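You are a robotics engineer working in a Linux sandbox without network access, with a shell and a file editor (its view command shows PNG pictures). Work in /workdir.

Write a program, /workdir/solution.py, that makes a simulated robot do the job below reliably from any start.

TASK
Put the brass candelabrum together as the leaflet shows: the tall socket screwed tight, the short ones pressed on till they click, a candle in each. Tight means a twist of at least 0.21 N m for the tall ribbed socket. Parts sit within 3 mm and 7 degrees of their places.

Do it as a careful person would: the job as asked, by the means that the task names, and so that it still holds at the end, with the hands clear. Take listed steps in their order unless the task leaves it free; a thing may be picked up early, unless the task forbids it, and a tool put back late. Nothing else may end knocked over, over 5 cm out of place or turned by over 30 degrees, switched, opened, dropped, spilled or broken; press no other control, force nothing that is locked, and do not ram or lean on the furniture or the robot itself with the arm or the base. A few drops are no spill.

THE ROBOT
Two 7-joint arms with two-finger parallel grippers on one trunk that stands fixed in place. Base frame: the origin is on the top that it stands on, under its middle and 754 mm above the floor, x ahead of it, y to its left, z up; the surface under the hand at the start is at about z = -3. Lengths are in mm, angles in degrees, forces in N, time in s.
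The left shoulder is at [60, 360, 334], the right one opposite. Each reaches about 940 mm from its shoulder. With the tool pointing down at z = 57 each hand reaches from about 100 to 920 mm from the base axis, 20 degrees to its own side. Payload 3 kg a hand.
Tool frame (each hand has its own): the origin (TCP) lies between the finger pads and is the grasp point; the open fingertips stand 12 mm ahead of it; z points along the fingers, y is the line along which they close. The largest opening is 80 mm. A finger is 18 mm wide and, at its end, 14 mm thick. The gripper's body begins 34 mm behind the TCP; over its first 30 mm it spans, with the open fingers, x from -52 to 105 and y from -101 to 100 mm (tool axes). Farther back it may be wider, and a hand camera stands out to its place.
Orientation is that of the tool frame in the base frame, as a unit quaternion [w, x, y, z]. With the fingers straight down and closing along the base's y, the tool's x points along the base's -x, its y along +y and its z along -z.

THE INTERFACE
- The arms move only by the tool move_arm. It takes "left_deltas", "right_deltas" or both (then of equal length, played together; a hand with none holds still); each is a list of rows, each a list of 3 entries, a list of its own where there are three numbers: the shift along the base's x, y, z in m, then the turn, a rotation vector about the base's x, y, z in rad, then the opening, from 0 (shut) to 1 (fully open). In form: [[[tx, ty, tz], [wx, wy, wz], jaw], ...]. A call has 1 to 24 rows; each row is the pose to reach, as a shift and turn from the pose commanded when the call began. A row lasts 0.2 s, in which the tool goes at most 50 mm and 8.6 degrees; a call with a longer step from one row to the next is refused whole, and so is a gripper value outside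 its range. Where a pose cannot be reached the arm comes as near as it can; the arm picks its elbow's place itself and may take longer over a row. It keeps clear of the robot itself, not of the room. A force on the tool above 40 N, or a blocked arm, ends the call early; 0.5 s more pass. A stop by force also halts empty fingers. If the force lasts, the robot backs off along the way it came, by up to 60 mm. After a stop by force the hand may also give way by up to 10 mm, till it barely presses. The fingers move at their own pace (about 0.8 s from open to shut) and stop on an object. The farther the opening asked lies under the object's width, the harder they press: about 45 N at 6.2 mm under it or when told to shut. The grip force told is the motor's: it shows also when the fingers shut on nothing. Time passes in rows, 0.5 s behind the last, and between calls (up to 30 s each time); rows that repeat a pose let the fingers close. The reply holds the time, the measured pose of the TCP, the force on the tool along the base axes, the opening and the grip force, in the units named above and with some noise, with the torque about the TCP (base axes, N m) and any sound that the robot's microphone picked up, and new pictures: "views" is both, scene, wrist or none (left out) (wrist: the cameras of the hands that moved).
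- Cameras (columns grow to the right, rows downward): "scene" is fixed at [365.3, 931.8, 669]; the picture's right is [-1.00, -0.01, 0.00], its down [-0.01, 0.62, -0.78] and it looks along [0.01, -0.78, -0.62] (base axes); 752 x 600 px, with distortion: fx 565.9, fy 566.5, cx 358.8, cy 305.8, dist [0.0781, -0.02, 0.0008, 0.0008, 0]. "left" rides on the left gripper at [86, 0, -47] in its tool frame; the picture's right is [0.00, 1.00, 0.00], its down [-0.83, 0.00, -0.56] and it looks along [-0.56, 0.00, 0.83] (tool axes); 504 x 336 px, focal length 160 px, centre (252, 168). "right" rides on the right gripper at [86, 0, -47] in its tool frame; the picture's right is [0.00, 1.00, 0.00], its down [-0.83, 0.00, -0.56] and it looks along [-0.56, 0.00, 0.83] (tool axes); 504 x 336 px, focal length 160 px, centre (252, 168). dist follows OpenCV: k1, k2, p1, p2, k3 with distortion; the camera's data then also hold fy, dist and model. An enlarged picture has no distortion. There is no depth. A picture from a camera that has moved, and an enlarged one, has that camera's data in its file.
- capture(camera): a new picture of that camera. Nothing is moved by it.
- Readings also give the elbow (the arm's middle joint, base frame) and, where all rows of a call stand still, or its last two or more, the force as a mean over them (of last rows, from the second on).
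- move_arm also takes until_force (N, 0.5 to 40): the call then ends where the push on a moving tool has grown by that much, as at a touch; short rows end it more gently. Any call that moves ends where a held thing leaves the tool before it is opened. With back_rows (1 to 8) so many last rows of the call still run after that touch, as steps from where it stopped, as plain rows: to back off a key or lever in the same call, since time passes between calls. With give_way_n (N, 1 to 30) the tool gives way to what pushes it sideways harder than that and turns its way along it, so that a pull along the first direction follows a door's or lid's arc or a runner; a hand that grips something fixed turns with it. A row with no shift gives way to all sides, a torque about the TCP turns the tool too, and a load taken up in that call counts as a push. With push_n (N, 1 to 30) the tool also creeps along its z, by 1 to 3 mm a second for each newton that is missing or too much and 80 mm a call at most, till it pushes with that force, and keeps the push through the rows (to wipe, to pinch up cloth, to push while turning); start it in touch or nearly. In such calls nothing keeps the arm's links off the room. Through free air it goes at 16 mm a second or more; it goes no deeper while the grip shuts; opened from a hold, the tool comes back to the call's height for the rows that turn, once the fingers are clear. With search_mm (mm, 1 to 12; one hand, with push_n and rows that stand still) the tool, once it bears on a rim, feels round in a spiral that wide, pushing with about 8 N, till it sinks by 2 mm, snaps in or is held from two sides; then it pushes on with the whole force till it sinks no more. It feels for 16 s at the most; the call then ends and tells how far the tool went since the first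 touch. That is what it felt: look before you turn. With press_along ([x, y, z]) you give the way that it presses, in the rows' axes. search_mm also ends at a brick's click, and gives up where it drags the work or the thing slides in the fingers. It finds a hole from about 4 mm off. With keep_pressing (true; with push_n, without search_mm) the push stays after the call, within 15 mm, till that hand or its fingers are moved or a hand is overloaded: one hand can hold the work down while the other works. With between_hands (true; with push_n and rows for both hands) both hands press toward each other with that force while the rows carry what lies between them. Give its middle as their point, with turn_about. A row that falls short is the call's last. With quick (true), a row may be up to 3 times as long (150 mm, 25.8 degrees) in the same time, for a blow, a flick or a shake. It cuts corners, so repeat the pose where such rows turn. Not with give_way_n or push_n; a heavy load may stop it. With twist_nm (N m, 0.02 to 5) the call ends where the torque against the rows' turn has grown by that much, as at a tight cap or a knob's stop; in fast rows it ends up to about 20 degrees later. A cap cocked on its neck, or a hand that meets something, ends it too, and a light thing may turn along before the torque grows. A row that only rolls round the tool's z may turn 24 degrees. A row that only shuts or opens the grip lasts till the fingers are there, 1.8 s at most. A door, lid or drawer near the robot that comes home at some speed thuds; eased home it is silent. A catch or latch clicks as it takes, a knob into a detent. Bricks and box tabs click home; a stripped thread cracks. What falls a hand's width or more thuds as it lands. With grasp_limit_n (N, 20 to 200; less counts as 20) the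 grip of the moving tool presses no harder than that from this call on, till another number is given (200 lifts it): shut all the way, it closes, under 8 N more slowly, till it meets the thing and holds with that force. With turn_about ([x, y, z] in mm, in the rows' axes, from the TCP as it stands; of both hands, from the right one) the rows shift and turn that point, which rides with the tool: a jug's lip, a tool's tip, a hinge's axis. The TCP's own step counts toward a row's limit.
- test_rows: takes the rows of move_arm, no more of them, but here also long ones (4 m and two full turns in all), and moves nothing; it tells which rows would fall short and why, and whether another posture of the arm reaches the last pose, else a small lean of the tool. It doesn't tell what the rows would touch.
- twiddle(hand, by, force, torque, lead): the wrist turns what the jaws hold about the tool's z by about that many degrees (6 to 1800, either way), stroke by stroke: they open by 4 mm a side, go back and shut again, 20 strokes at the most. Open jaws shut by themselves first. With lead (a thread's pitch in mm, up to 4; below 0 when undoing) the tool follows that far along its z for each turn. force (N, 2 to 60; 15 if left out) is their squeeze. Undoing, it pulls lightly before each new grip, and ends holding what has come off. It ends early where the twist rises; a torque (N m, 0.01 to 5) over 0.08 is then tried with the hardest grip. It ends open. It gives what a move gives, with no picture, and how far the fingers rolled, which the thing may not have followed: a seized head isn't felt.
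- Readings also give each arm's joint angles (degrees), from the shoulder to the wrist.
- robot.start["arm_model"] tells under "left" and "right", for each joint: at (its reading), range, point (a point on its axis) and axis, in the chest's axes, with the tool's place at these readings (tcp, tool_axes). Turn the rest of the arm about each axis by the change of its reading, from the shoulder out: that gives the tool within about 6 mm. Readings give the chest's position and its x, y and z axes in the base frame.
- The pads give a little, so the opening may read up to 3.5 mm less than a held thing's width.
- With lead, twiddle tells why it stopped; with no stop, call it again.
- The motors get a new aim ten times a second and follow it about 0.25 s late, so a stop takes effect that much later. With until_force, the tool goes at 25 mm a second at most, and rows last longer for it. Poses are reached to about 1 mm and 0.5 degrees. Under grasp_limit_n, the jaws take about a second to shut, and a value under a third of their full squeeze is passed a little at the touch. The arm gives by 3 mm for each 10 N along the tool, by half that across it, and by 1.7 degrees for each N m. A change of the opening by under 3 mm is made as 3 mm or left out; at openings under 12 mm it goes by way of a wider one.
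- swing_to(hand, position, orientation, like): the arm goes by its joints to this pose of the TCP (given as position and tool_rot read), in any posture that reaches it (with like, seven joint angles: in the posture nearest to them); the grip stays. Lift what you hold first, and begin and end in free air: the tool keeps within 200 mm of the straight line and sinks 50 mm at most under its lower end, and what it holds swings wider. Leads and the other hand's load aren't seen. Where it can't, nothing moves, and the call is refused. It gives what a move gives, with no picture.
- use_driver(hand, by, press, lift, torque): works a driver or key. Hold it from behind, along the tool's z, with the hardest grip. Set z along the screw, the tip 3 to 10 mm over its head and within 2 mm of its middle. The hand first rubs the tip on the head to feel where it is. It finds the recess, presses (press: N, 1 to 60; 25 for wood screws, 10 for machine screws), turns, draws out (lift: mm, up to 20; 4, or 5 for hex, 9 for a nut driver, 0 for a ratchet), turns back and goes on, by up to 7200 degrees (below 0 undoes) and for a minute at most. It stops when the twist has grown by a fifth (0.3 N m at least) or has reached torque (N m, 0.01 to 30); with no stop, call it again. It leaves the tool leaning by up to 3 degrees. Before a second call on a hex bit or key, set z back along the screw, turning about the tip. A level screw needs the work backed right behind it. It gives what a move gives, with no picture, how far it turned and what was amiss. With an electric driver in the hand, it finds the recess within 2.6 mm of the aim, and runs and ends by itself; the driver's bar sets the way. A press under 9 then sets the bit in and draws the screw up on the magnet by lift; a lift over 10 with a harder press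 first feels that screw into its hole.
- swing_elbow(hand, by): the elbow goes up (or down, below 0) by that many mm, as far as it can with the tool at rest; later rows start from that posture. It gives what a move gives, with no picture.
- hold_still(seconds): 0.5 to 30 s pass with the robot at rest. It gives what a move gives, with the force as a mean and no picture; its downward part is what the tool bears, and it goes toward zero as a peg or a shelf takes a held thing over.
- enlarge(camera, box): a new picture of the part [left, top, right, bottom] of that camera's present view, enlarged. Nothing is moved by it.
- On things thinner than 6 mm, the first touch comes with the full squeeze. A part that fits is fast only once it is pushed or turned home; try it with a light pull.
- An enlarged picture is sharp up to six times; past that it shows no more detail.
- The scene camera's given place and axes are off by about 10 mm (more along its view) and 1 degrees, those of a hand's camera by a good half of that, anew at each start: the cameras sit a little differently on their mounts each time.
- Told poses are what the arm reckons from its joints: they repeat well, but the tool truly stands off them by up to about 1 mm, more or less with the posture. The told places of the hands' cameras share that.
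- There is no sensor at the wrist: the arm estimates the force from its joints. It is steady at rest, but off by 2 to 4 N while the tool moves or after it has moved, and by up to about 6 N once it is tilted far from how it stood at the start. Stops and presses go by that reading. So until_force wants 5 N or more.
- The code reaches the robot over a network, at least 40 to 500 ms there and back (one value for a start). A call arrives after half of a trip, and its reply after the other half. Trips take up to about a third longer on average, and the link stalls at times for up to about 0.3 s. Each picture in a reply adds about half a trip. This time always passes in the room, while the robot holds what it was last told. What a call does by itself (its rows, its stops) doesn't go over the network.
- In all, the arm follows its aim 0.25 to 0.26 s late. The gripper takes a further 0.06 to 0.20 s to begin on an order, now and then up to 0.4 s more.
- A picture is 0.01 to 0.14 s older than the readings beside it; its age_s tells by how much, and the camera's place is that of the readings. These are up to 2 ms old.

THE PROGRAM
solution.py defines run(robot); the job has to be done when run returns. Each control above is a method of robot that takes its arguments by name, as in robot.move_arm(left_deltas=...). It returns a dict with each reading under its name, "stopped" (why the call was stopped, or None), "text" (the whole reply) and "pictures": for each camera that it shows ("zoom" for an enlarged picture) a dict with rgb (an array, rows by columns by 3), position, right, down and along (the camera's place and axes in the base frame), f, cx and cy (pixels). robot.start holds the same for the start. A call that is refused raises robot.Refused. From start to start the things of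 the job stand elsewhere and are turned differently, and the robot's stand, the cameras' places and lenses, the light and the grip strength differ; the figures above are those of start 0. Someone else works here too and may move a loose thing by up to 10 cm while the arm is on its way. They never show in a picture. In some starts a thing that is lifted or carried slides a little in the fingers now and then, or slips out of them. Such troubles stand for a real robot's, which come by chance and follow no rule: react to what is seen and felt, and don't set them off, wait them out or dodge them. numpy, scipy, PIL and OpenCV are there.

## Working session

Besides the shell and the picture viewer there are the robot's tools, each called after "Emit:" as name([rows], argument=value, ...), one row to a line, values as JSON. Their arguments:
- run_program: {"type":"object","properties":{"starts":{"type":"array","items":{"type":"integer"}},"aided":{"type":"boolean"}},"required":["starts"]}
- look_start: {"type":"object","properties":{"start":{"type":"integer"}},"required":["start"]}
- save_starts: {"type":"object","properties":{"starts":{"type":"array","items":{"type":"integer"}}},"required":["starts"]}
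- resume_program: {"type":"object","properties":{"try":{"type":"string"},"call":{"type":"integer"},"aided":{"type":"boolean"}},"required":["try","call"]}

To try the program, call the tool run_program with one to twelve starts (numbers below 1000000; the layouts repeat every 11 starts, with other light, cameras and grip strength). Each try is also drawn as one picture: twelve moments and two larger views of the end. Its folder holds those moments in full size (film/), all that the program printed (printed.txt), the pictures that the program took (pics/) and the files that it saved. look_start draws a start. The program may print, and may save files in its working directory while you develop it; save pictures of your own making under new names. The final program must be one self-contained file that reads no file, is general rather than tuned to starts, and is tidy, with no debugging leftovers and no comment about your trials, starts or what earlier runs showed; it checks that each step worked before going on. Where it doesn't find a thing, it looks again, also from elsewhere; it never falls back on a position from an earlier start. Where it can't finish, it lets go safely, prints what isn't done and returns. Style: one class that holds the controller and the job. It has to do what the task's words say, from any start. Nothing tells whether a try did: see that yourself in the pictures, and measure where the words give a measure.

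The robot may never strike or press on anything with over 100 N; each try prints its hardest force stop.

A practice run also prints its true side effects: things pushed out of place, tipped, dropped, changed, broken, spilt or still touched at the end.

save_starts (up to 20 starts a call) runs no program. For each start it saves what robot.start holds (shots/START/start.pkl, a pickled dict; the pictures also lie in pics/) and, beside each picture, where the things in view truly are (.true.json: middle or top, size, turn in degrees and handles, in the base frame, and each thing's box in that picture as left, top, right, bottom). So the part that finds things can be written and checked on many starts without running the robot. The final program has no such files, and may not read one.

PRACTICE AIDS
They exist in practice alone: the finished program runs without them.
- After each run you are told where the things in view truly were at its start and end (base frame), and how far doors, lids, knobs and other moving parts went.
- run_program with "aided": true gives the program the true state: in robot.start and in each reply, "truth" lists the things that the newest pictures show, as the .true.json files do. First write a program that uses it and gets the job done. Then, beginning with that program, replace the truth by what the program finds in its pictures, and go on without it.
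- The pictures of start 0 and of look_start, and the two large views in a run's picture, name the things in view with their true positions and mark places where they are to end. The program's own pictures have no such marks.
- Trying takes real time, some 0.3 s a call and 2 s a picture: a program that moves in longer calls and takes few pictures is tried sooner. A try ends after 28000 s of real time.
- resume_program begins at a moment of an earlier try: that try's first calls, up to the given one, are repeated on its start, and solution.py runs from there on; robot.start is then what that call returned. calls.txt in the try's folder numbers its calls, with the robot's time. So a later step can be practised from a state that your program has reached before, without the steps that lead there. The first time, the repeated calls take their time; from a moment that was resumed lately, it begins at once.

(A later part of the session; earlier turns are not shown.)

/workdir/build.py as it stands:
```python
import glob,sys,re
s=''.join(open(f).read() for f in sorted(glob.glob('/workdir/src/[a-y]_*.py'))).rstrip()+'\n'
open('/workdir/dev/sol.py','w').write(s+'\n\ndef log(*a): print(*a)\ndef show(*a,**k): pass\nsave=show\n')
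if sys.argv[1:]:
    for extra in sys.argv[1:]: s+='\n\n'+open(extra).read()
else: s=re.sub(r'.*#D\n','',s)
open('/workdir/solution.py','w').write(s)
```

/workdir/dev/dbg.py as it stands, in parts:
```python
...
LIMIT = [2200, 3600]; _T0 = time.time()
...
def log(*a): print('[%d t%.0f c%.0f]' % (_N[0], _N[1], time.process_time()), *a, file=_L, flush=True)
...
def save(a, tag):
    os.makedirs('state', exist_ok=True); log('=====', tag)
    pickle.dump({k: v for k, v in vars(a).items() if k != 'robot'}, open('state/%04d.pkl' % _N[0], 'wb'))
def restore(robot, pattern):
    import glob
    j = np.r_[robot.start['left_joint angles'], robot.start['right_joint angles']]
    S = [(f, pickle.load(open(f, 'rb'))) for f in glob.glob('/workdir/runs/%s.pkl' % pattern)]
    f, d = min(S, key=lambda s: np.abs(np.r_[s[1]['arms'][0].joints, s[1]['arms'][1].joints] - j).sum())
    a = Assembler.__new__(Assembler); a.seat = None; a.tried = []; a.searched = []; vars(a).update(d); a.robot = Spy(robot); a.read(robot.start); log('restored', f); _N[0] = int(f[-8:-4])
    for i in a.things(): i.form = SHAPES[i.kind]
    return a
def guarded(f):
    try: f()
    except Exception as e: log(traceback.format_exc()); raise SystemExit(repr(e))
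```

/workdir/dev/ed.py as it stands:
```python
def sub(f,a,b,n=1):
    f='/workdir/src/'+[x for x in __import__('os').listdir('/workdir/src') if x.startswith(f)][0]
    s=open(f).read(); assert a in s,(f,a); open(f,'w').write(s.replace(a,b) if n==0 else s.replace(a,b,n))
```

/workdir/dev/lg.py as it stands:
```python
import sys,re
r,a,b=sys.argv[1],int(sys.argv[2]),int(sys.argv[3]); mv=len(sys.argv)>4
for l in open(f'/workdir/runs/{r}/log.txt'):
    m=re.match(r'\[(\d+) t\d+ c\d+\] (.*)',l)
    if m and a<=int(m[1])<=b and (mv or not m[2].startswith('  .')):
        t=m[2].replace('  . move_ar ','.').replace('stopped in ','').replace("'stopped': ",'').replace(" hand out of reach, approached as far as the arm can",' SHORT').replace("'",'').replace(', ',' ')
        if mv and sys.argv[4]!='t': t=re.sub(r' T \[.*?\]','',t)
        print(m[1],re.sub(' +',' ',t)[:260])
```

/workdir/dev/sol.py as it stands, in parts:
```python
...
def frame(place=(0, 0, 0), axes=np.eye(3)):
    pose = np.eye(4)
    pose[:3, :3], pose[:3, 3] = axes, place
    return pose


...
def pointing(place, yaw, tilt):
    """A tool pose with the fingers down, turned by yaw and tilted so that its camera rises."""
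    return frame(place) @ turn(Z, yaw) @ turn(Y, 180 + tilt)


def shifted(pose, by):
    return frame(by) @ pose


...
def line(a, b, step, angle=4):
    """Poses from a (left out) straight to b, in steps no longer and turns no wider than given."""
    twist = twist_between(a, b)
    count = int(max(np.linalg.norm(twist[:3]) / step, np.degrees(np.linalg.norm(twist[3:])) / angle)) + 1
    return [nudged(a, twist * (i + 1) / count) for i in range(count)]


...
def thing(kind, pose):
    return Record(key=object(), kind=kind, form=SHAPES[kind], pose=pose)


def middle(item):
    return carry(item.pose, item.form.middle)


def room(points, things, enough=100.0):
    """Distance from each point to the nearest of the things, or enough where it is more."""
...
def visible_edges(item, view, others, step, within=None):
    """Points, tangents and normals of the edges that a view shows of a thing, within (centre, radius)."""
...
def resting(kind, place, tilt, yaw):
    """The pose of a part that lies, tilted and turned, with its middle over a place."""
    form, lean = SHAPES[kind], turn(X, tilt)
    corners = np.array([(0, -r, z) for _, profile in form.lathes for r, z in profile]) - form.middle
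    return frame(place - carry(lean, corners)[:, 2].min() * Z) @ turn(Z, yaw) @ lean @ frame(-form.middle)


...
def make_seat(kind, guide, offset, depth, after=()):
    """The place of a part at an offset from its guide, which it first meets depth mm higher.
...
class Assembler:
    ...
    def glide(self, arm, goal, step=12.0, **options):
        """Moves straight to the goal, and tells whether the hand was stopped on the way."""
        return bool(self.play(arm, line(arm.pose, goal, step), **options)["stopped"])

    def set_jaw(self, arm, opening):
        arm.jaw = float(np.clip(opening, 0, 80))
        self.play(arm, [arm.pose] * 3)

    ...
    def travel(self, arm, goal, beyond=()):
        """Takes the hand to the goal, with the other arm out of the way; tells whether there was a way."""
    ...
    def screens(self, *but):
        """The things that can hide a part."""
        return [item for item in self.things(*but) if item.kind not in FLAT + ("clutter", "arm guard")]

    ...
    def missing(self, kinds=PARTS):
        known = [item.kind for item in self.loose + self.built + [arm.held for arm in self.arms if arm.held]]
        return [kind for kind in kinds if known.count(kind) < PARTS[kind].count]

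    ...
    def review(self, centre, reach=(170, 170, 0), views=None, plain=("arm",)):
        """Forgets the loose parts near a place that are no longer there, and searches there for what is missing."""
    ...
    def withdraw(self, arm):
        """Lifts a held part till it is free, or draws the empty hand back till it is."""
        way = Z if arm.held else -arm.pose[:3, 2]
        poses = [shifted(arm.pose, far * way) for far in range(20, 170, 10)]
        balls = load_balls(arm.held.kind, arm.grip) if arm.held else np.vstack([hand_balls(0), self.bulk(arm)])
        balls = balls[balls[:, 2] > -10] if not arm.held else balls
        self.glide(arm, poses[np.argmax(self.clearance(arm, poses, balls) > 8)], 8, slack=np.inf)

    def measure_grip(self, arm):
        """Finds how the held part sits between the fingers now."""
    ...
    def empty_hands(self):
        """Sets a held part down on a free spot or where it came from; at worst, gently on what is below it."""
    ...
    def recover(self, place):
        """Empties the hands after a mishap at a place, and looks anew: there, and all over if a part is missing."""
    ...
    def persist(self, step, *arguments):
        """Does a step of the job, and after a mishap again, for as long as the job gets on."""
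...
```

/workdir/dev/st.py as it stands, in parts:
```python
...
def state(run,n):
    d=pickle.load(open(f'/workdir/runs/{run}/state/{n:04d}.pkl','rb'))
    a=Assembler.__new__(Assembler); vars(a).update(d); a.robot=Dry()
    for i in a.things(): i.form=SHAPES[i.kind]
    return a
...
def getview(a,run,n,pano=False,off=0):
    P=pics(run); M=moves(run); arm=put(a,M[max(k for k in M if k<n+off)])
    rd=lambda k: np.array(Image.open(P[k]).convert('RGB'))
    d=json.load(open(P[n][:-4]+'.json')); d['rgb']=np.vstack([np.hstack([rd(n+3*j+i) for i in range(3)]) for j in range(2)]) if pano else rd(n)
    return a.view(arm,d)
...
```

View /tmp/a.jpg

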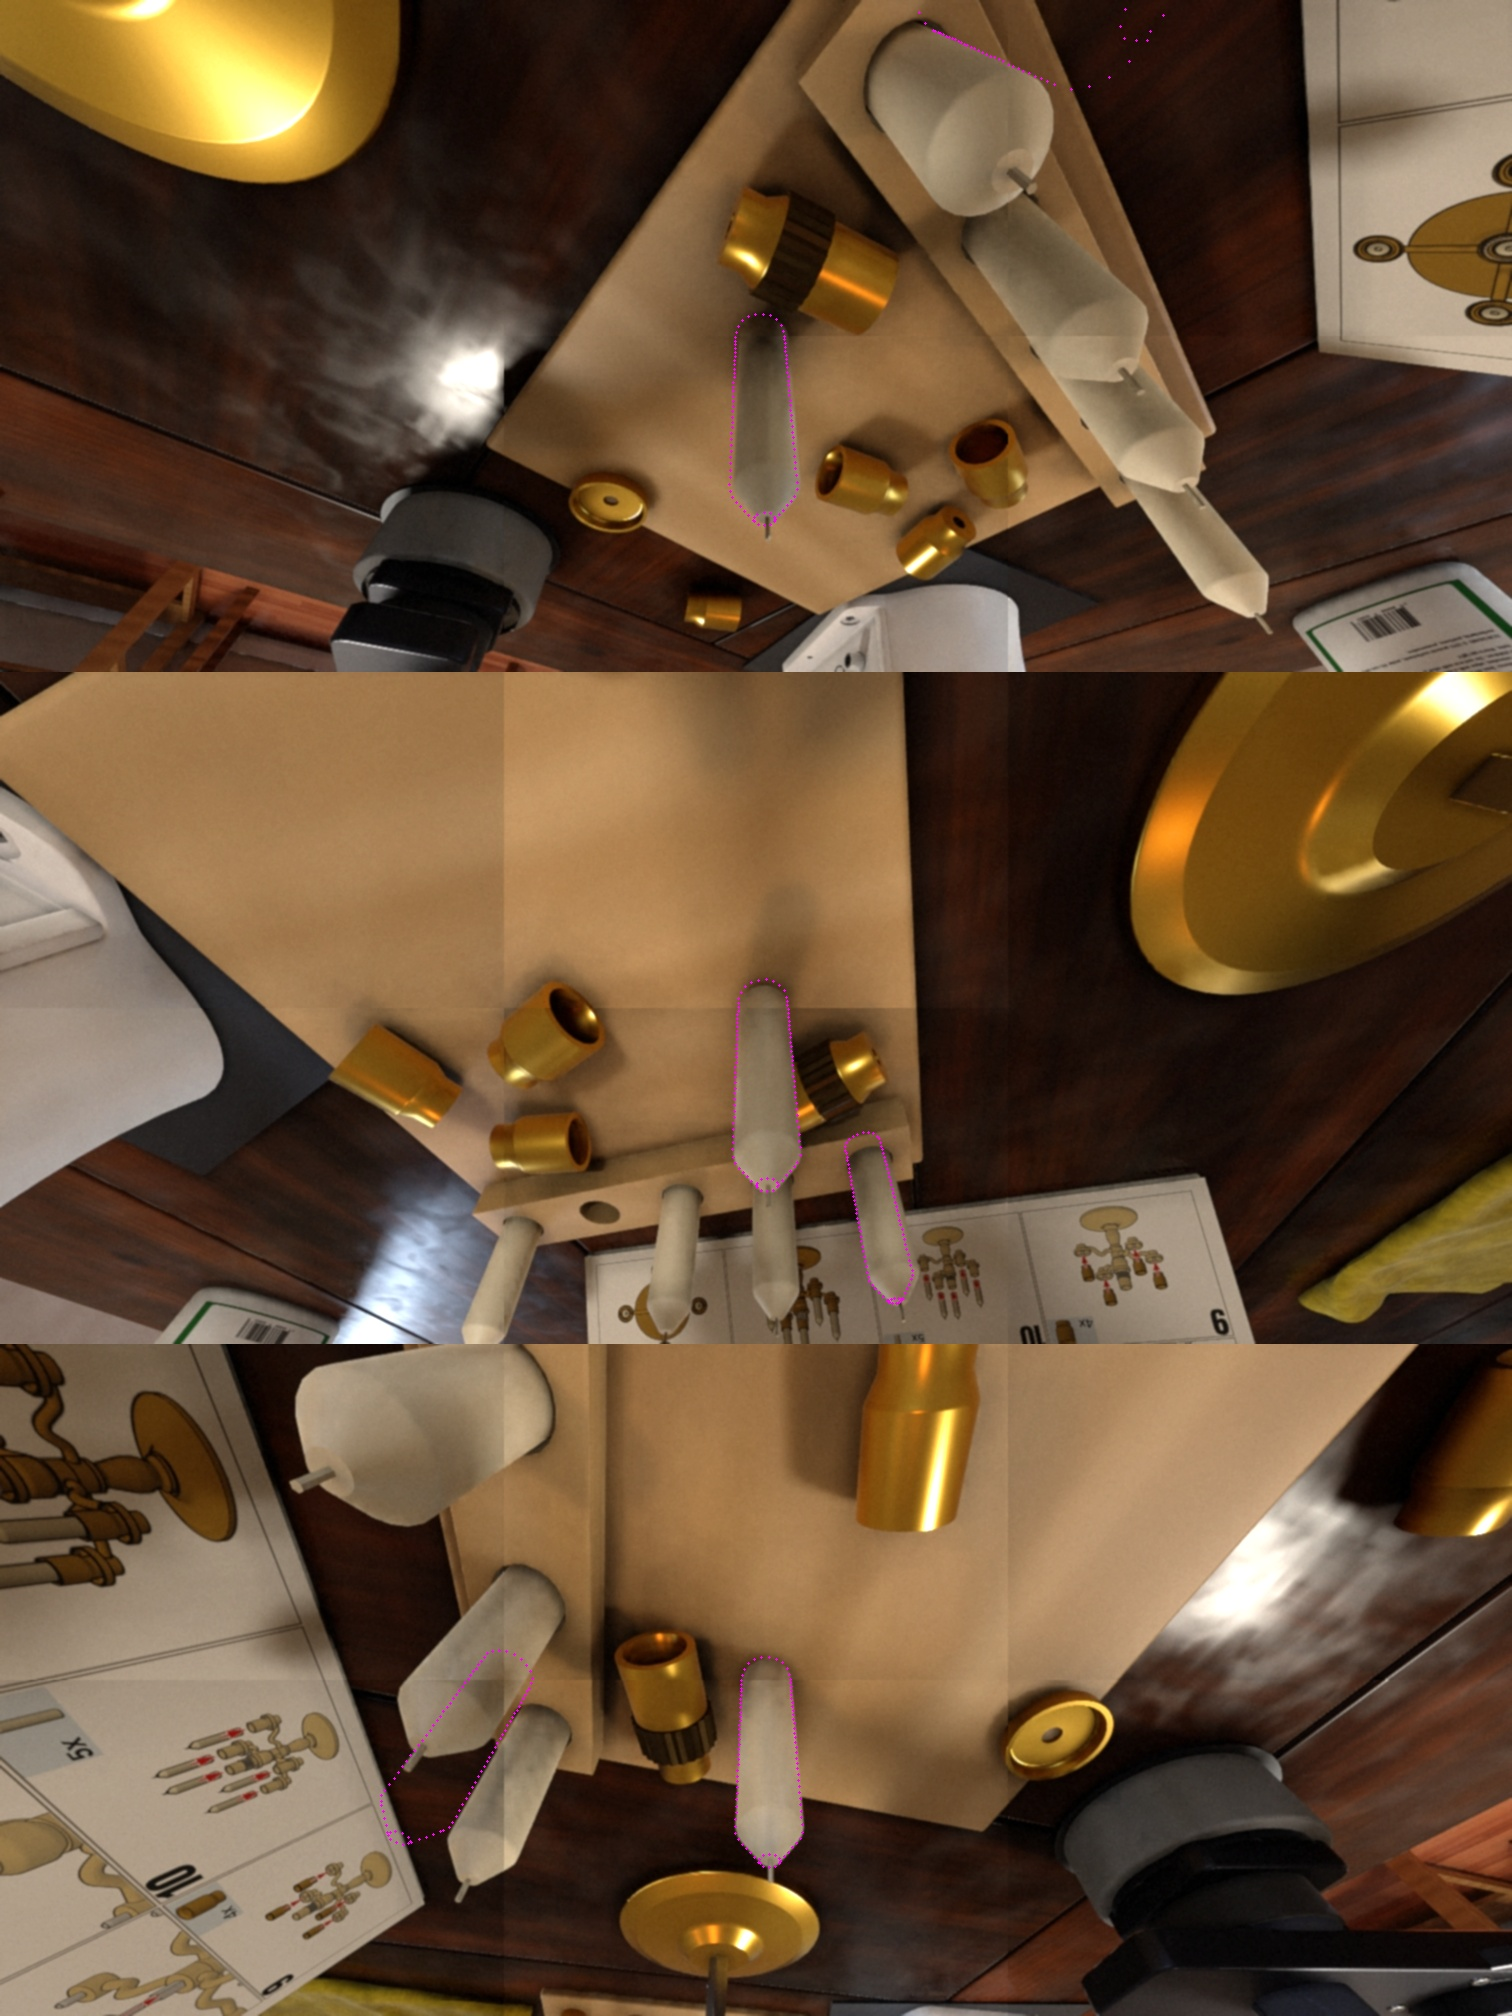

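```bash
cd /workdir/dev && cp -r ../src ../src_v55 && python3 - <<'E'
from ed import sub
sub('e_','''    """What is added to a part's score: an arm's thin tubes show only faint edges, and a pan on edge fits any line."""
    return 0.1 * (item.kind == "arm") - 0.1 * (item.kind == "pan" and abs(item.pose[2, 2]) < 0.5)''',
'''    """What is added to a part's score: arms and standing candles show faint edges; a pan on edge fits any line."""
    upright = abs(item.pose[2, 2]) > 0.5
    return {"arm": 0.1, "candle": 0.1 * upright, "pan": -0.1 * (not upright)}.get(item.kind, 0)''')
sub('i_','''            item.score *= room(middle(item), self.screens() + self.trays) > item.form.half.min() - 4
''','''            item.score *= room(middle(item), self.screens() + self.trays) > item.form.half.min() - 4
            if item.kind == "candle":  # from behind other candles it would borrow their edges
                item.score *= min(exposure(item, views, self.screens()) / 0.8, 1)
''')
sub('i_','plain=("arm",)):','plain=("arm", "candle")):')
sub('c_','''def edge_field(''','''def exposure(item, views, others):
    """The share of a thing's edges that the others don't hide."""
    shown, whole = (sum(len(visible_edges(item, view, some, 3)[0]) for view in views) for some in (others, ()))
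    return shown / max(whole, 1)


def edge_field(''')
E
cd .. && python3 build.py && cd dev && cat > u2.py <<'E'
from st import *
import time
run='055_start54'
a=state(run,155)
views=[getview(a,run,n,True) for n in (159,167,176)]
a.loose.append(thing('column',frame((250,626,14))))
a.close_ups=lambda *x: (print('doubt',x),iter([]))[1]
t=time.process_time(); a.review(np.array((230.8,-92.9,189.)),views=views); print(time.process_time()-t,[(i.kind,middle(i),i.score) for i in a.loose if i.kind=='candle'])
E
python3 u2.py; cat ../src/h_survey.py
```

```text
identify [ 218.8  -260.9    15.47] candle 0.28 [ 191.57 -264.62   17.73] [ 0.97 -0.24 -0.  ] False
identify [ 233.8  -260.9    15.47] candle 0.00 [ 272.67 -283.38   58.27] [-0. -0.  1.] False
identify [ 197.8  -218.9    15.47] candle 0.26 [ 202.51 -243.37   17.87] [1.   0.09 0.  ] False
identify [260.8  -50.9   15.47] candle 0.24 [230.8 -88.9  57. ] [0. 0. 1.] False
identify [143.8   18.1    5.47] candle 0.38 [172.24  -2.59   9.59] [ 0.97 -0.24 -0.  ] False
identify [131.8   18.1    5.47] candle 0.28 [157.17   2.88   7.99] [-0.97  0.24 -0.  ] False
identify [293.8  -56.9   15.47] candle 0.28 [256.27 -23.03  17.29] [-0.97  0.24  0.05] False
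identify [ 344.8  -113.9    15.47] candle 0.42 [345.68 -89.54  46.08] [-0.01  0.01  1.  ] False
identify [ 248.8  -158.9    15.47] candle 0.20 [ 280.8 -168.9   57. ] [0. 0. 1.] False
identify [221.8  -41.9   15.47] candle 0.23 [229.8 -75.9  47. ] [0. 0. 1.] False
identify [  62.8  -131.9     5.47] candle 0.43 [  54.92 -163.95   15.55] [-0.23 -0.97  0.01] False
identify [119.8  -23.9   15.47] candle 0.28 [157.17   2.88   7.99] [-0.97  0.24 -0.  ] False
identify [224.8   -8.9    5.47] candle 0.28 [261.03 -24.16  17.13] [ 0.97 -0.24 -0.05] False
identify [143.8  -92.9   15.47] candle 0.13 [ 167.8 -122.9   57. ] [0. 0. 1.] False
identify [ 221.8  -134.9    15.47] candle 0.63 [229.95 -92.61  57.96] [ 0. -0.  1.] False
8.084742417 [('candle', array([229.95, -92.61,  57.96]), np.float64(0.628098187888787))]
    def find_furniture(self, wide, near):
        """Finds the cameras' true mounts, the trays, the foot, the rack and the leaflet."""
        for view in near:
            view.marks, view.blinds = [thing("finger edges", finger.pose) for finger in view.blinds], []
            offsets = lattice((24, 24, 24), 2)
            best = offsets[match(view.marks, [view], (), offsets, 1.5).argmax()]
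            view.arm.mount = inverse(view.told) @ shifted(view.told, -best)
            log("coarse mount", view.arm.mount[:3, 3])  #D
        for view in wide + near:
            view.pose = view.told @ view.arm.mount

        def best(kind, places, yaws, reach, grain):
            guesses = [thing(kind, place @ turn(Z, yaw)) for place in places for yaw in yaws]
            return best_matches(guesses, wide, (), lattice(reach, grain), grain)[0]

        trays = [best("tray", [frame((310, y, -4))], range(-45, 45, 4), (150, 200, 0), 8) for y in (350, -200)]
        self.foot = best("foot", [frame((300, 70, -4))], [0], (200, 250, 0), 5)
        align(wide, near, trays + [self.foot], (14, 9, 5))
        log("coarse", [(t.score, t.pose[:3, 3], heading(t.pose[:3, 0])) for t in trays + [self.foot]])  #D
        align(wide, near, trays + [self.foot], (3, 2))
        level = self.foot.pose[2, 3]
        sides = [tray.pose @ turn(Z, yaw) @ frame((0, 100, 11)) for tray in trays for yaw in (0, 90, 180, 270)]
        rack = best("full rack", sides, (-3, 0, 3), (40, 40, 0), 3)
        leaflet = best("leaflet", [frame((500, -50, level))], range(-45, 46, 3), (150, 200, 0), 8)
        leaflet = best("leaflet", [leaflet.pose], range(-4, 5), (30, 150, 0), 4)
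        for item in (rack, leaflet):
            fit([item], wide, (), (10, 5, 2), (8, 8, 1), (0, 0, 3))
        for tray, side in zip(trays, (1, -1)):
            tray.pose[2, 3] += 0.8  # its rounded edges show lower than its top
            self.fixtures.append(thing("clutter", tray.pose @ frame(side * (SHAPES["tray"].radius + 510) * Y)))
        self.trays, self.built = trays, [self.foot]
        self.fixtures += trays + [thing("table", frame(level * Z)), thing("rack", rack.pose),
                                  thing("leaflet room", leaflet.pose)]
        candles = [thing("candle", rack.pose @ frame(x * X)) for x in RACK_HOLES]
        self.loose = [candle for candle in candles if fit([candle], wide, candles + self.screens()) > 0.45]
        show("furniture", wide[1::3], trays + [self.foot, rack, leaflet])  #D

    def survey(self):
        """Looks over the table with both hands and finds everything on it."""
        unknown = [thing("clutter", frame((600, y, 0))) for y in (-600, 0, 600)]
        self.fixtures += unknown
        wide, near = [], []
        for arm in self.arms:
            arm.jaw = 40.0
            self.glide(arm, shifted(arm.pose, (400 - arm.pose[2, 3]) * Z), 40)
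        for arm in self.arms[::-1]:
            wide += self.overlook(arm, STATIONS)
            near.append(self.look(arm, arm.pose[:3, 3], 100))
        self.rest(self.arms[0])
        self.find_furniture(wide, near)
        self.fixtures = [item for item in self.fixtures if item not in unknown]
        self.persist(self.search, wide, *WORK_AREA)
```

```bash
cd /workdir && cat > dev/t_x.py <<'E'
def run(robot):
    LIMIT[:] = 500, 1500
    a = restore(robot, '055_start54/state/0155')
    def go():
        a.loose.append(thing('column', resting('column', np.array((251, 626, -2.7)), 92.5, 159)))
        seat = make_seat('candle', a.foot, frame((100, 0, 135)), 24); seat.targets = [seat.pose]
        a.recover(a.arms[1].pose[:3, 3]); log('missing', a.missing())
        arm = a.persist(a.fetch, seat); log('GOT IT'); a.withdraw(arm)
        a.glide(arm, shifted(arm.pose, 60 * Z))
        for yaw in (90, 60, 120, 30, 0, 180):
            if a.travel(arm, pointing((170, -90, 150), yaw, 45)): break
        arm.held = None; a.set_jaw(arm, 40)
        save(a, 'dropped'); a.recover(arm.pose[:3, 3]); log('missing', a.missing())
        arm = a.persist(a.fetch, seat); log('GOT IT'); a.withdraw(arm); a.measure_grip(arm); a.empty_hands()
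    guarded(go)
E
python3 build.py dev/dbg.py dev/t_x.py
```

```text
(no output)
```

Emit:
resume_program(try="055_start54", call=155, aided=true)

```text
start 54: the program ran to its end; ended at 1189 s after 731 calls; force stops 0; side effects: none; picture: runs/056_start54/film.png
truly, at the start (base frame, mm): candelabrum foot middle [261.0, 118.0, 85.0], turned 51.0 degrees; tall column middle [250.0, 626.0, 14.0], turned -28.0 degrees; brass ball middle [265.0, 515.0, 22.0], turned -104.0 degrees; curved arm middle [440.0, 369.0, 22.0], turned -104.0 degrees; curved arm middle [380.0, 384.0, 22.0], turned -104.0 degrees; drip pan middle [320.0, 424.0, 12.0], turned -104.0 degrees; short candle middle [323.0, -82.0, 57.0], turned -104.0 degrees; drip pan middle [309.0, 337.0, 12.0], turned -171.0 degrees; short candle middle [310.0, -133.0, 57.0], turned -104.0 degrees; drip pan middle [243.0, 451.0, 12.0], turned 39.0 degrees; short candle middle [298.0, -183.0, 57.0], turned -104.0 degrees; drip pan middle [193.0, 362.0, 12.0], turned 15.0 degrees; short candle middle [285.0, -234.0, 57.0], turned -104.0 degrees; drip pan middle [97.0, -66.0, 12.0], turned -85.0 degrees; short candle middle [273.0, -284.0, 57.0], turned -104.0 degrees; tall ribbed socket middle [272.0, -86.0, 24.0], turned -85.0 degrees
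truly, at the end (base frame, mm): candelabrum foot middle [261.0, 118.0, 85.0], turned 51.0 degrees; tall column middle [250.0, 626.0, 14.0], turned -28.0 degrees; brass ball middle [265.0, 515.0, 22.0], turned -104.0 degrees; curved arm middle [440.0, 369.0, 22.0], turned -104.0 degrees; curved arm middle [380.0, 384.0, 22.0], turned -104.0 degrees; drip pan middle [320.0, 424.0, 12.0], turned -104.0 degrees; short candle middle [323.0, -82.0, 57.0], turned -104.0 degrees; drip pan middle [309.0, 337.0, 12.0], turned -171.0 degrees; short candle middle [310.0, -133.0, 57.0], turned -104.0 degrees; drip pan middle [243.0, 451.0, 12.0], turned 39.0 degrees; short candle middle [298.0, -183.0, 57.0], turned -104.0 degrees; drip pan middle [193.0, 362.0, 12.0], turned 15.0 degrees; short candle middle [104.0, -196.0, 57.0], turned 149.0 degrees; tall ribbed socket middle [270.0, -86.0, 23.0], turned -175.0 degrees; short socket middle [172.0, -247.0, 22.0], turned 96.0 degrees; short socket middle [190.0, -176.0, 22.0], turned 4.0 degrees
```

```bash
cd /workdir && grep -v '  \. ' runs/056_start54/log.txt | grep -v identify | cut -c1-170 | head -120; grep identify runs/056_start54/log.txt | awk '{for(i=1;i<=NF;i++) if($i=="candle" && $(i+1)>0.5) print}' | cut -c1-170 | head -30
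```

```text
[0 t0 c0] {'OPENBLAS_NUM_THREADS': '1', 'OMP_NUM_THREADS': '1'}
[0 t0 c0] restored /workdir/runs/055_start54/state/0155.pkl
[194 t252 c10] doubt [ 316.   -633.1     5.47] 0.93
[213 t272 c14] doubt [ 262.   -648.1     5.47] 0.70
[222 t282 c18] doubt [ 286.   -708.1     5.47] 0.51
[231 t295 c22] doubt [ 312.64 -638.47   47.57] 0.48
[240 t308 c26] doubt [ 314.46 -633.92   47.7 ] 0.46
[240 t308 c30] accepted
[240 t308 c30] missing []
[240 t308 c41] TROUBLE no candle can be grasped
[240 t308 c41] ===== trouble
[305 t406 c94] doubt [ 143.   -303.      5.47] 0.75
[324 t433 c104] doubt [260.   -48.    15.47] 0.67
[346 t471 c113] doubt [-28.   144.     5.47] 0.64
[358 t493 c118] doubt [ 254.   -162.     15.47] 0.64
[369 t510 c122] doubt [464.   378.    15.27] 0.63
[387 t535 c132] doubt [431.   423.    15.27] 0.60
[396 t547 c137] doubt [473.   420.    15.27] 0.59
[417 t578 c146] doubt [ 158.   -273.     15.47] 0.59
[462 t639 c170] doubt [ 143.   -304.      5.47] 0.64
[480 t662 c178] doubt [ 185.   -211.     15.47] 0.60
[499 t686 c183] doubt [ 185.   -280.     15.47] 0.59
[519 t718 c192] doubt [ 251.   -172.     15.47] 0.59
[528 t728 c196] doubt [  53.   -253.     15.47] 0.58
[546 t752 c206] doubt [ -40.   -208.      5.47] 0.56
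[555 t764 c211] doubt [ 143.   -385.      5.47] 0.54
[555 t764 c215] accepted
[555 t764 c229] TROUBLE no candle can be grasped
[555 t764 c229] ===== trouble
[590 t817 c244] doubt [ 223.2  -285.7    15.47] 0.86
[609 t843 c253] doubt [ 127.2  -246.7    15.47] 0.86
[618 t854 c258] doubt [ 163.2  -222.7    15.47] 0.71
[636 t873 c262] doubt [ 148.2  -219.7    15.47] 0.69
[655 t894 c265] doubt [ 151.2  -333.7     5.47] 0.61
[674 t920 c270] doubt [ 142.2  -396.7     5.47] 0.56
[694 t941 c274] doubt [ 145.2  -375.7     5.47] 0.50
[704 t954 c277] doubt [ 145.2  -552.7     5.47] 0.47
[746 t996 c296] plan candle left 2.7 [229.9  -91.55  89.43] z [ 0.  0. -1.] x [-0.87  0.5  -0.  ] lean 0 to [355.8   84.75 132.26] [-0.  0.  1.]
[772 t1040 c299] TROUBLE the right arm finds no way out
[772 t1040 c299] ===== trouble
[801 t1059 c301] plan candle left 2.7 [229.9  -91.55  89.43] z [ 0.  0. -1.] x [-0.87  0.5  -0.  ] lean 0 to [355.8   84.75 132.26] [-0.  0.  1.]
[810 t1077 c301] refit [ 2.01 -1.64 -0.51 -0.05 -0.08  0.  ]
[813 t1082 c301] GOT IT
[818 t1090 c301] ===== dropped
[845 t1114 c304] missing []
[845 t1114 c310] plan candle left 31.1 [170.73 -65.39  24.18] z [ 0.    0.26 -0.97] x [-0.   -0.97 -0.26] lean 105 to [309.59 535.99  17.81] [ 0.71 -0.71  0.  ]
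[850 t1128 c310] refit [-0.75 -0.5  -0.41  0.07  0.    0.1 ]
[854 t1134 c311] bring 4.9 [361.97 483.16  24.28] [ 0.18 -0.19 -0.97] [-0.68  0.68 -0.26]
[861 t1147 c311] grip [0.83 0.79 0.65] [-1.27  0.5   1.82  0.06 -0.97  0.25]
[863 t1150 c311] down [ 0.53 -0.07 -0.28  0.09 -0.15 -0.19]
[865 t1153 c311] plan candle left 13.7 [355.6  489.98  23.14] z [-0.35  0.35 -0.87] x [-0.61  0.61  0.5 ] lean 60 to [355.8   84.75 132.26] [-0.  0.  1.]
[870 t1160 c311] refit [ 0.02  0.22 -0.86 -0.   -0.   -0.34]
[873 t1165 c311] GOT IT
[875 t1166 c311] grip [0.89 0.85 0.85] [ 0.94  0.19 -0.77 -0.01  0.66  0.02]
[876 t1172 c316] bring 8.0 [ 106.69 -194.8    73.18] [-0.61 -0.62 -0.49] [ 0.35  0.34 -0.87]
[882 t1183 c316] grip [0.73 0.56 0.55] [-0.59  0.96  3.18 -0.2  -2.6   0.31]
[884 t1186 c316] down [ 0.15 -0.88 -0.93  0.11 -0.16 -0.2 ]
[240 t308 c30] identify [ 314.46 -633.92   47.7 ] candle 0.67 [ 295.6  -650.67   49.96] [ 0.48  0.49 -0.73] True
[324 t433 c112] identify [260.   -48.    15.47] candle 0.57 [270.62 -48.01  51.52] [-0.16 -0.64 -0.76] True
[369 t510 c131] identify [464.   378.    15.27] candle 0.51 [446.91 365.5   58.14] [ 0.05 -0.19  0.98] True
[396 t547 c146] identify [473.   420.    15.27] candle 0.51 [466.53 401.58  29.44] [-0.22 -0.78  0.58] True
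[462 t639 c177] identify [ 143.   -304.      5.47] candle 0.59 [ 148.13 -286.28   22.32] [-0.82 -0.16 -0.55] True
[480 t662 c182] identify [ 185.   -211.     15.47] candle 0.51 [ 171.63 -226.99   70.06] [-0.33 -0.32 -0.89] True
[499 t686 c191] identify [ 185.   -280.     15.47] candle 0.51 [ 185.24 -269.51   65.68] [-0.69  0.01 -0.72] True
[555 t764 c215] identify [ 143.   -385.      5.47] candle 0.65 [ 160.12 -363.72   40.9 ] [-0.29  0.34 -0.89] True
[674 t920 c273] identify [ 142.2  -396.7     5.47] candle 0.51 [ 162.49 -391.62   39.45] [ 0.3  -0.6   0.75] True
[746 t996 c295] identify [ 233.   -135.     15.47] candle 0.66 [229.91 -91.55  57.28] [-0. -0.  1.] False
[845 t1114 c304] identify [167.5  -87.9   15.47] candle 0.61 [170.64 -89.8   18.24] [ 0.  1. -0.] False
```

```bash
cd /workdir && python3 dev/lg.py 056_start54 735 803 | grep -v identify | cut -c1-230 | head -70; cat src/f_control.py
```

```text
746 plan candle left 2.7 [229.9 -91.55 89.43] z [ 0. 0. -1.] x [-0.87 0.5 -0. ] lean 0 to [355.8 84.75 132.26] [-0. 0. 1.]
772 TROUBLE the right arm finds no way out
772 ===== trouble
801 plan candle left 2.7 [229.9 -91.55 89.43] z [ 0. 0. -1.] x [-0.87 0.5 -0. ] lean 0 to [355.8 84.75 132.26] [-0. 0. 1.]
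class Assembler:
    """The controller of both arms, what it knows of the table, and the job.

    A step that did not work raises RuntimeError; the job then looks again and tries anew.
    """

    def __init__(self, robot):
        self.robot = robot
        self.arms = []
        for name in ("left", "right"):
            model = Record(**{key: np.array(value, float) for key, value in robot.start["arm_model"][name].items()})
            model.chest = frame(robot.start["chest position"], np.transpose(robot.start["chest axes"]))
            side = np.sign(model.point[0, 1])
            self.arms.append(Record(name=name, model=model, side=side, mount=np.eye(4), jaw=80.0, held=None, grip=None,
                                    rest=pointing((430, 660 * side, 420), 40 * side, 0), resting=False, body=[],
                                    barred=None))
        self.fixtures = [thing("post", np.eye(4))]
        self.fixtures += [thing(kind, frame(arm.model.point[0] * (1, 1, 0)))
                          for arm in self.arms for kind in ("arm base", "arm guard")]
        self.loose, self.built, self.trays, self.foot = [], [], [], None
        self.seat = None  # the seat to which a part is on its way
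        self.tried, self.searched = [], []  # tool poses and places that are better not tried again
        self.read(robot.start)

    # ------------------------------------------------------------------------------ moving

    def read(self, reply):
        for arm in self.arms:
            if f"{arm.name}_position" in reply:
                axes = Rotation.from_quat(np.roll(reply[f"{arm.name}_tool_rot"], -1)).as_matrix()
                arm.pose = frame(reply[f"{arm.name}_position"], axes)
                arm.joints = np.array(reply[f"{arm.name}_joint angles"])
                arm.force, arm.torque = (np.array(reply[f"{arm.name}_{key}"]) for key in ("force", "ft_torque"))
                arm.opening = reply[f"{arm.name}_opening"]
        sounds = [sound for sound in ("snap", "click", "pop") if sound in str(reply.get("heard"))]
        if sounds and self.seat:
            self.seat.caught = "pop" not in sounds
        return reply

    def rows(self, arm, poses):
        twists = twist_between(arm.pose, np.array(poses))
        for before, rotation in zip(twists[:, 3:], twists[1:, 3:]):
            if before @ rotation < -4:  # past half a turn: go on the same way round
                rotation -= 2 * np.pi * unit(rotation)
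        return {f"{arm.name}_deltas": [[(t[:3] / 1000).tolist(), t[3:].tolist(), arm.jaw / 80] for t in twists]}

    def play(self, arm, poses, slack=3.5, **options):
        """Moves through the poses, one a row, and gives the last reply; only a stop that was asked for is allowed."""
        for first in range(0, len(poses), 24):
            some = poses[first:first + 24]
            reply = self.read(self.robot.move_arm(**self.rows(arm, some), **options))
            stop = reply["stopped"]
            if arm.held and (arm.opening < 5 or "left the tool" in str(stop)):
                lost, arm.held = arm.held, None
                raise RuntimeError(f"the {lost.kind} slipped out of the hand")
            if any("out of reach" in key for key in reply) and apart(arm.pose, some[-1]) > slack:
                raise RuntimeError("the arm fell short of its goal")
            if stop and (not options or "limit" in stop and "push_n" not in options):
                raise RuntimeError(stop)
            if stop:
                break
        return reply

    def glide(self, arm, goal, step=12.0, **options):
        """Moves straight to the goal, and tells whether the hand was stopped on the way."""
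        return bool(self.play(arm, line(arm.pose, goal, step), **options)["stopped"])

    def set_jaw(self, arm, opening):
        arm.jaw = float(np.clip(opening, 0, 80))
        self.play(arm, [arm.pose] * 3)

    def things(self, *but):
        return [item for item in self.fixtures + self.built + self.loose if item not in but]

    @staticmethod
    def bulk(arm):
        """Balls round a hand as it is now, with what it holds."""
        load = [load_balls(arm.held.kind, arm.grip)] if arm.held else []
        return np.vstack([hand_balls(max(arm.opening, arm.jaw))] + load)

    def gaps(self, arm, tools, balls, joints=None, ignore=()):
        """For each tool pose, how far (up to 25 mm) each ball and, with joints, the arm stays from everything."""
        centres, radii, own = placed(balls, tools), balls[:, 3], np.zeros((len(tools), 0))
        if joints is not None:
            upper, lower = link_balls(arm.model, joints)
            body = placed(BODY_BALLS, tools)[:, :, None]
            own = (np.linalg.norm(body - upper[:, None], axis=3).min(2) - BODY_BALLS[:, 3] - 65).min(1, initial=25)
            centres, radii = np.concatenate([centres, lower], 1), np.r_[radii, np.full(lower.shape[1], 65)]
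        things = self.things(*ignore) + [part for other in self.arms if other is not arm for part in other.body]
        return np.c_[room(centres, things, radii + 25) - radii, own]

    def clearance(self, arm, tools, balls, joints=None, ignore=()):
        return self.gaps(arm, np.array(tools), balls, joints, ignore).min(1)

    def ease(self, arm, tools, balls, ignore=()):
        """A cost for standing in each pose: low with room and far from the joints' ends, infinite if impossible."""
        cost = np.full(len(tools), np.inf)
        for some in np.array_split(np.arange(len(tools)), 1 + len(tools) // 500):
            some = some[self.clearance(arm, tools[some], balls, ignore=ignore) > 1]
            if len(some):
                joints, spare = postures(arm.model, tools[some])
                gaps = self.gaps(arm, tools[some], balls, joints, ignore)
                good = (spare > 2) & (gaps.min(1) > 1)
                cost[some[good]] = (15 / spare[good] + 3 * np.linalg.norm(1 / gaps[good] - 1 / 25, axis=1)
                                    + np.abs(joints - arm.joints)[good].max(1) / 300)
        for pose in self.tried:
            cost += 3 * np.exp(-np.sum(((tools - pose) / (0.6, 0.6, 0.6, 70)) ** 2, axis=(1, 2)))
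        return cost

    def arches(self, arm, goal, balls):
        """Ways to the goal that follow the joints' straight way, lifted to several heights."""
        end = postures(arm.model, goal[None])[0][0]
        share = np.linspace(0, 1, 8 + int(np.abs(end - arm.joints).max() / 3))
        course = kinematics(arm.model, arm.joints + np.outer(share, end - arm.joints))[2]
        errors = twist_between(course[[0, -1]], np.array([arm.pose, goal]))
        course = np.array([nudged(pose, (1 - s, s) @ errors) for pose, s in zip(course, share)])
        lowest = (placed(balls, course)[..., 2] - balls[:, 3]).min(1)
        far = np.linalg.norm((goal - arm.pose)[:2, 3]) > 120
        floors = [z for z in (60, 130, 200, 270, 340) if z > lowest.min() and (z > 100 or not far)]
        if not far or lowest.min() > 130:
            yield course
        for floor, rise, fall in product(floors, (1e-6, 0.35), (1e-6, 0.35)):
            lifted = course.copy()
            ramp = np.clip(np.minimum((share + 1e-6) / rise, (1 + 1e-6 - share) / fall), 0, 1)
            lifted[:, 2, 3] += np.maximum(floor - lowest, 0) * ramp
            yield np.array([arm.pose] + line(arm.pose, lifted[0], 10) + list(lifted[1:]) + line(lifted[-1], goal, 10))

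    def route(self, arm, goal, beyond=()):
        """The rows of a free way to the goal, slow where it is low or narrow; the poses beyond must be in reach."""
        balls = self.bulk(arm)
        least = min(2, self.clearance(arm, [arm.pose, goal], balls).min() - 1)
        ways = []
        for way in self.arches(arm, goal, balls):
            gaps = ndimage.minimum_filter1d(self.clearance(arm, way, balls), 3)[1:]
            if gaps.min() > least:
                moves = np.linalg.norm(twist_between(way[:-1], way[1:]).reshape(-1, 2, 3), axis=2)
                sinking = -np.diff(np.minimum(way[:, 2, 3], 110))
                rows = 1e-6 + np.max([moves @ (1, 100) / np.clip(2 * gaps, 6, 40), 7.7 * moves[:, 1], sinking / 6], 0)
                ways.append((rows @ (1 + 20 / np.maximum(gaps, 1)), way, np.r_[0, np.cumsum(rows)]))
        for _, way, times in sorted(ways, key=lambda entry: entry[0]):
            marks = np.interp(np.linspace(0, times[-1], int(times[-1]) + 2)[1:-1], times, np.arange(len(way)))
            poses = [nudged(way[int(m)], m % 1 * twist_between(way[int(m)], way[int(m) + 1])) for m in marks] + [goal]
            if self.can_follow(arm, poses + list(beyond)):
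                return poses
        return None

    def can_follow(self, arm, poses):
        """Whether the joints stay in their ranges and the arm stays clear on the way through the poses."""
        if poses[-1] is arm.barred:
            return False
        joints = [arm.joints[None]]
        for pose in poses:
            joints.append(follow(arm.model, joints[-1], pose, 3)[0])
        joints = np.vstack(joints)
        spare = leeway(arm.model, joints)
        gaps = self.clearance(arm, [arm.pose] + poses, BODY_BALLS, joints)
        if spare.min() < min(1.5, spare[0] - 0.2) or gaps.min() < min(0, gaps[0] - 1):
            return False
        reply = self.robot.test_rows(**self.rows(arm, poses[::-(len(poses) // 24 + 1)][::-1]))
        if "no clear posture" in reply["text"] and poses[-1] is not arm.rest:
            arm.barred = poses[-1]
        return not any("would fall short" in key for key in reply)

    def travel(self, arm, goal, beyond=()):
        """Takes the hand to the goal, with the other arm out of the way; tells whether there was a way."""
        for other in self.arms:
            if other is not arm and goal is not arm.rest:
                self.rest(other)
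        self.raise_elbow(arm)
        poses = self.route(arm, goal, beyond)
        for _ in range(2):
            if not poses and self.clearance(arm, [arm.pose], self.bulk(arm), arm.joints[None])[0] < 7:
                self.back_off(arm)
                poses = self.route(arm, goal, beyond)
        if poses:
            arm.resting = False
            self.play(arm, poses)
        return bool(poses)

    def raise_elbow(self, arm):
        """Brings the elbow back up where it has strayed, if the hand has room."""
        elbows = kinematics(arm.model, np.vstack([arm.joints, postures(arm.model, arm.pose[None])[0]]))[0][:, 3]
        strayed = np.linalg.norm(elbows[0] - elbows[1]) > 70 and elbows[0, 2] < elbows[1, 2] - 3
        if strayed and self.clearance(arm, [arm.pose], hand_balls(arm.opening))[0] > 10:
            with suppress(self.robot.Refused):
                self.read(self.robot.swing_elbow(hand=arm.name, by=200))

    def back_off(self, arm):
        """Moves the hand a step, in the direction in which it gains the most room."""
        goals = np.array([shifted(arm.pose, 25 * way) for way in unit(lattice((1, 1, 1), 1)) if way.any()])
        joints = follow(arm.model, np.tile(arm.joints, (len(goals), 1)), goals, 4)[0]
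        gaps = np.c_[self.gaps(arm, goals, self.bulk(arm), joints), 2 * leeway(arm.model, joints)]
        least = min(2, self.clearance(arm, [arm.pose], self.bulk(arm))[0] - 1)
        for goal in goals[np.argsort(np.exp(-gaps / 8).sum(1) - goals[:, 2, 3] / 100)]:
            poses = line(arm.pose, goal, 4)
            if self.clearance(arm, poses, self.bulk(arm)).min() > least and self.can_follow(arm, poses):
                self.play(arm, poses, np.inf, until_force=12)
                return

    def rest(self, arm):
        """Takes an arm aside and notes the room that it takes up there."""
        for attempt in range(TRIES):
            if arm.resting:
                return
            if attempt and not self.travel(arm, pointing((450, 330 * arm.side, 380), 0, 0)):
                self.back_off(arm)
            arm.resting = self.travel(arm, arm.rest)
            centres = np.vstack([*np.concatenate(link_balls(arm.model, arm.joints[None]), 1),
                                 carry(arm.pose, lattice((50, 50, 0), 50) - 50 * Z)])
            arm.body = [Record(form=shape(rods=[(centre, centre, 80) for centre in centres]), pose=np.eye(4))]
        if not arm.resting:
            raise RuntimeError(f"the {arm.name} arm finds no way out")
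```

```bash
cd /workdir && python3 dev/lg.py 056_start54 725 803 m | grep -v identify | cut -c1-260 | head -40; grep '\. test' runs/056_start54/log.txt | sed -n 1,12p | cut -c1-260; grep -c '\. test' runs/056_start54/log.txt; sed -n 590,650p runs/056_start54/calls.txt | awk '{printf "%s ", $NF}'
```

```text
726 .l 10 [329.8 120.0 349.6] F [1.0 -1.2 -2.0] o 39.7 0.2 [ -6 -39 33 146 37 80 54] 
733  . swing_e l 0 {by: 200} [330.2 120.5 349.6] F [1.2 0.3 -1.6] o 39.7 0.1 [ 10 -34 20 147 29 74 61] {left SHORT: row 1}
735 .l 17 [429.5 659.9 419.9] F [-0.9 1.5 -1.0] o 39.7 0.1 [-18 -16 -18 122 -5 74 5] 
736  . swing_e r 0 {by: 200} [429.7 -660.2 420.0] F [-1.5 -0.5 -0.1] o 40.0 0.1 [-161 25 131 121 -19 76 17] {right SHORT: row 1}
738 .r 24 [444.2 -370.7 335.0] F [2.6 0.2 1.8] o 40.0 0.0 [-106 48 122 137 -44 93 -91] 
739 .r 6 [420.2 -300.2 349.7] F [-0.9 0.4 0.6] o 40.0 0.0 [-100 65 126 144 -47 89 -118] 
746  . swing_e r 0 {by: 200} [420.4 -300.1 349.3] F [-0.8 -0.5 1.2] o 40.0 0.1 [-152 35 164 148 -10 66 -151] {right SHORT: row 1}
746 plan candle left 2.7 [229.9 -91.55 89.43] z [ 0. 0. -1.] x [-0.87 0.5 -0. ] lean 0 to [355.8 84.75 132.26] [-0. 0. 1.]
748 .r 7 {until_force: 12} [434.3 -315.0 363.7] F [-1.0 1.3 3.2] o 40.0 0.1 [-140 36 151 144 -18 70 -147] 
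749  . swing_e r 0 {by: 200} [434.4 -315.1 363.7] F [-0.7 0.7 4.0] o 40.0 0.0 [-146 35 156 144 -14 69 -150] {right SHORT: row 1}
750  . swing_e r 0 {by: 200} [434.4 -315.1 363.8] F [-0.7 0.7 3.9] o 40.0 0.0 [-146 35 156 144 -14 69 -150] {right SHORT: row 1}
752 .r 7 {until_force: 12} [434.3 -315.1 389.3] F [-1.1 1.9 0.0] o 40.0 0.0 [-133 39 147 141 -21 75 -144] 
753  . swing_e r 0 {by: 200} [434.4 -314.7 388.7] F [0.0 1.7 1.1] o 40.0 0.1 [-150 34 161 141 -12 72 -152] {right SHORT: row 1}
754  . swing_e r 0 {by: 200} [434.4 -314.7 388.9] F [-0.1 1.8 1.1] o 40.0 0.2 [-150 35 161 141 -12 72 -152] {right SHORT: row 1}
756 .r 7 {until_force: 12} [449.0 -329.2 403.6] F [0.1 1.0 -0.5] o 40.0 0.1 [-137 36 149 137 -19 76 -148] 
757  . swing_e r 0 {by: 200} [448.9 -329.1 403.3] F [0.5 0.9 0.1] o 40.0 0.0 [-143 34 154 137 -15 75 -151] {right SHORT: row 1}
758  . swing_e r 0 {by: 200} [448.9 -329.0 403.2] F [0.2 1.4 -1.0] o 40.0 0.2 [-154 32 162 138 -10 74 -156] {right SHORT: row 1}
760 .r 7 {until_force: 12} [463.1 -344.0 417.7] F [-0.6 1.5 1.2] o 40.0 0.1 [-141 33 150 134 -17 77 -152] 
761  . swing_e r 0 {by: 200} [463.0 -343.9 417.6] F [-2.0 2.5 1.3] o 40.0 0.0 [-148 31 155 134 -13 76 -156] {right SHORT: row 1}
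762  . swing_e r 0 {by: 200} [463.0 -343.9 417.5] F [-0.9 2.0 1.0] o 40.0 0.1 [-157 30 163 134 -9 75 -160] {right SHORT: row 1}
764 .r 7 {until_force: 12} [477.5 -358.0 431.6] F [-1.9 0.3 -1.4] o 40.0 0.1 [-144 30 151 130 -15 78 -156] 
765  . swing_e r 0 {by: 200} [477.6 -358.0 431.8] F [-1.3 1.3 0.4] o 40.0 0.1 [-154 28 159 130 -10 77 -160] {right SHORT: row 1}
767 .r 7 {until_force: 12} [477.6 -375.3 449.8] F [-2.1 1.2 0.5] o 40.0 0.1 [-142 31 148 127 -16 81 -157] 
768  . swing_e r 0 {by: 200} [477.5 -375.4 449.4] F [-3.0 1.1 1.7] o 40.0 0.0 [-148 29 153 127 -13 80 -160] {right SHORT: row 1}
769  . swing_e r 0 {by: 200} [477.6 -375.3 449.5] F [-2.1 2.0 -0.1] o 40.0 0.1 [-159 27 162 127 -9 79 -164] {right SHORT: row 1}
771 .r 7 {until_force: 12} [492.3 -390.1 464.5] F [0.0 1.3 0.7] o 40.0 0.0 [-145 27 149 122 -14 82 -161] 
772  . swing_e r 0 {by: 200} [492.3 -390.1 464.4] F [1.0 1.2 1.2] o 40.0 0.0 [-156 25 157 123 -10 81 -165] {right SHORT: row 1}
772 TROUBLE the right arm finds no way out
772 ===== trouble
773 .l 3 [429.5 659.7 419.9] F [0.7 2.2 -0.9] o 47.6 0.0 [-18 -16 -18 122 -5 74 5] 
774 .r 3 [492.2 -390.0 484.0] F [-0.9 0.2 0.3] o 40.0 0.1 [-150 26 153 120 -12 84 -163] 
775  . swing_e r 0 {by: 200} [492.2 -389.8 483.8] F [-1.0 0.1 0.3] o 40.0 0.1 [-150 26 153 120 -12 84 -163] {right SHORT: row 1}
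777 .r 12 [517.6 -435.1 236.4] F [-0.3 1.6 1.7] o 40.0 0.0 [-129 3 116 134 10 58 -138] 
785 .r 10 [700.7 -389.8 235.3] F [-0.5 1.1 1.3] o 40.0 0.1 [-146 -41 131 86 27 82 -199] 
792  . swing_e r 0 {by: 200} [700.7 -390.0 235.3] F [0.3 -0.2 1.8] o 40.0 0.0 [-159 -34 150 87 15 78 -192] {right SHORT: row 1}
794 .r 24 [419.0 -409.8 349.8] F [0.7 -0.4 3.3] o 40.0 0.1 [-64 -56 50 147 32 75 -56] 
795 .r 3 [378.8 -390.3 292.2] F [1.3 0.4 2.4] o 40.0 0.0 [-63 -58 52 155 40 79 -42] 
801 plan candle left 2.7 [229.9 -91.55 89.43] z [ 0. 0. -1.] x [-0.87 0.5 -0. ] lean 0 to [355.8 84.75 132.26] [-0. 0. 1.]
802  . swing_e r 0 {by: 200} [378.9 -390.8 292.2] F [-0.4 1.5 1.2] o 40.0 0.1 [ -7 -36 2 158 1 63 -6] {right SHORT: row 1}
0
move_arm test_rows move_arm test_rows move_arm enlarge test_rows move_arm enlarge move_arm swing_elbow test_rows move_arm test_rows move_arm enlarge test_rows move_arm enlarge move_arm test_rows move_arm test_rows move_arm enlarge test_rows move_arm enlarge move_arm test_rows move_arm test_rows move_arm enlarge test_rows move_arm enlarge move_arm test_rows move_arm test_rows move_arm enlarge test_rows move_arm enlarge move_arm test_rows move_arm test_rows move_arm enlarge test_rows move_arm enlarge move_arm swing_elbow test_rows move_arm test_rows move_arm 
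```

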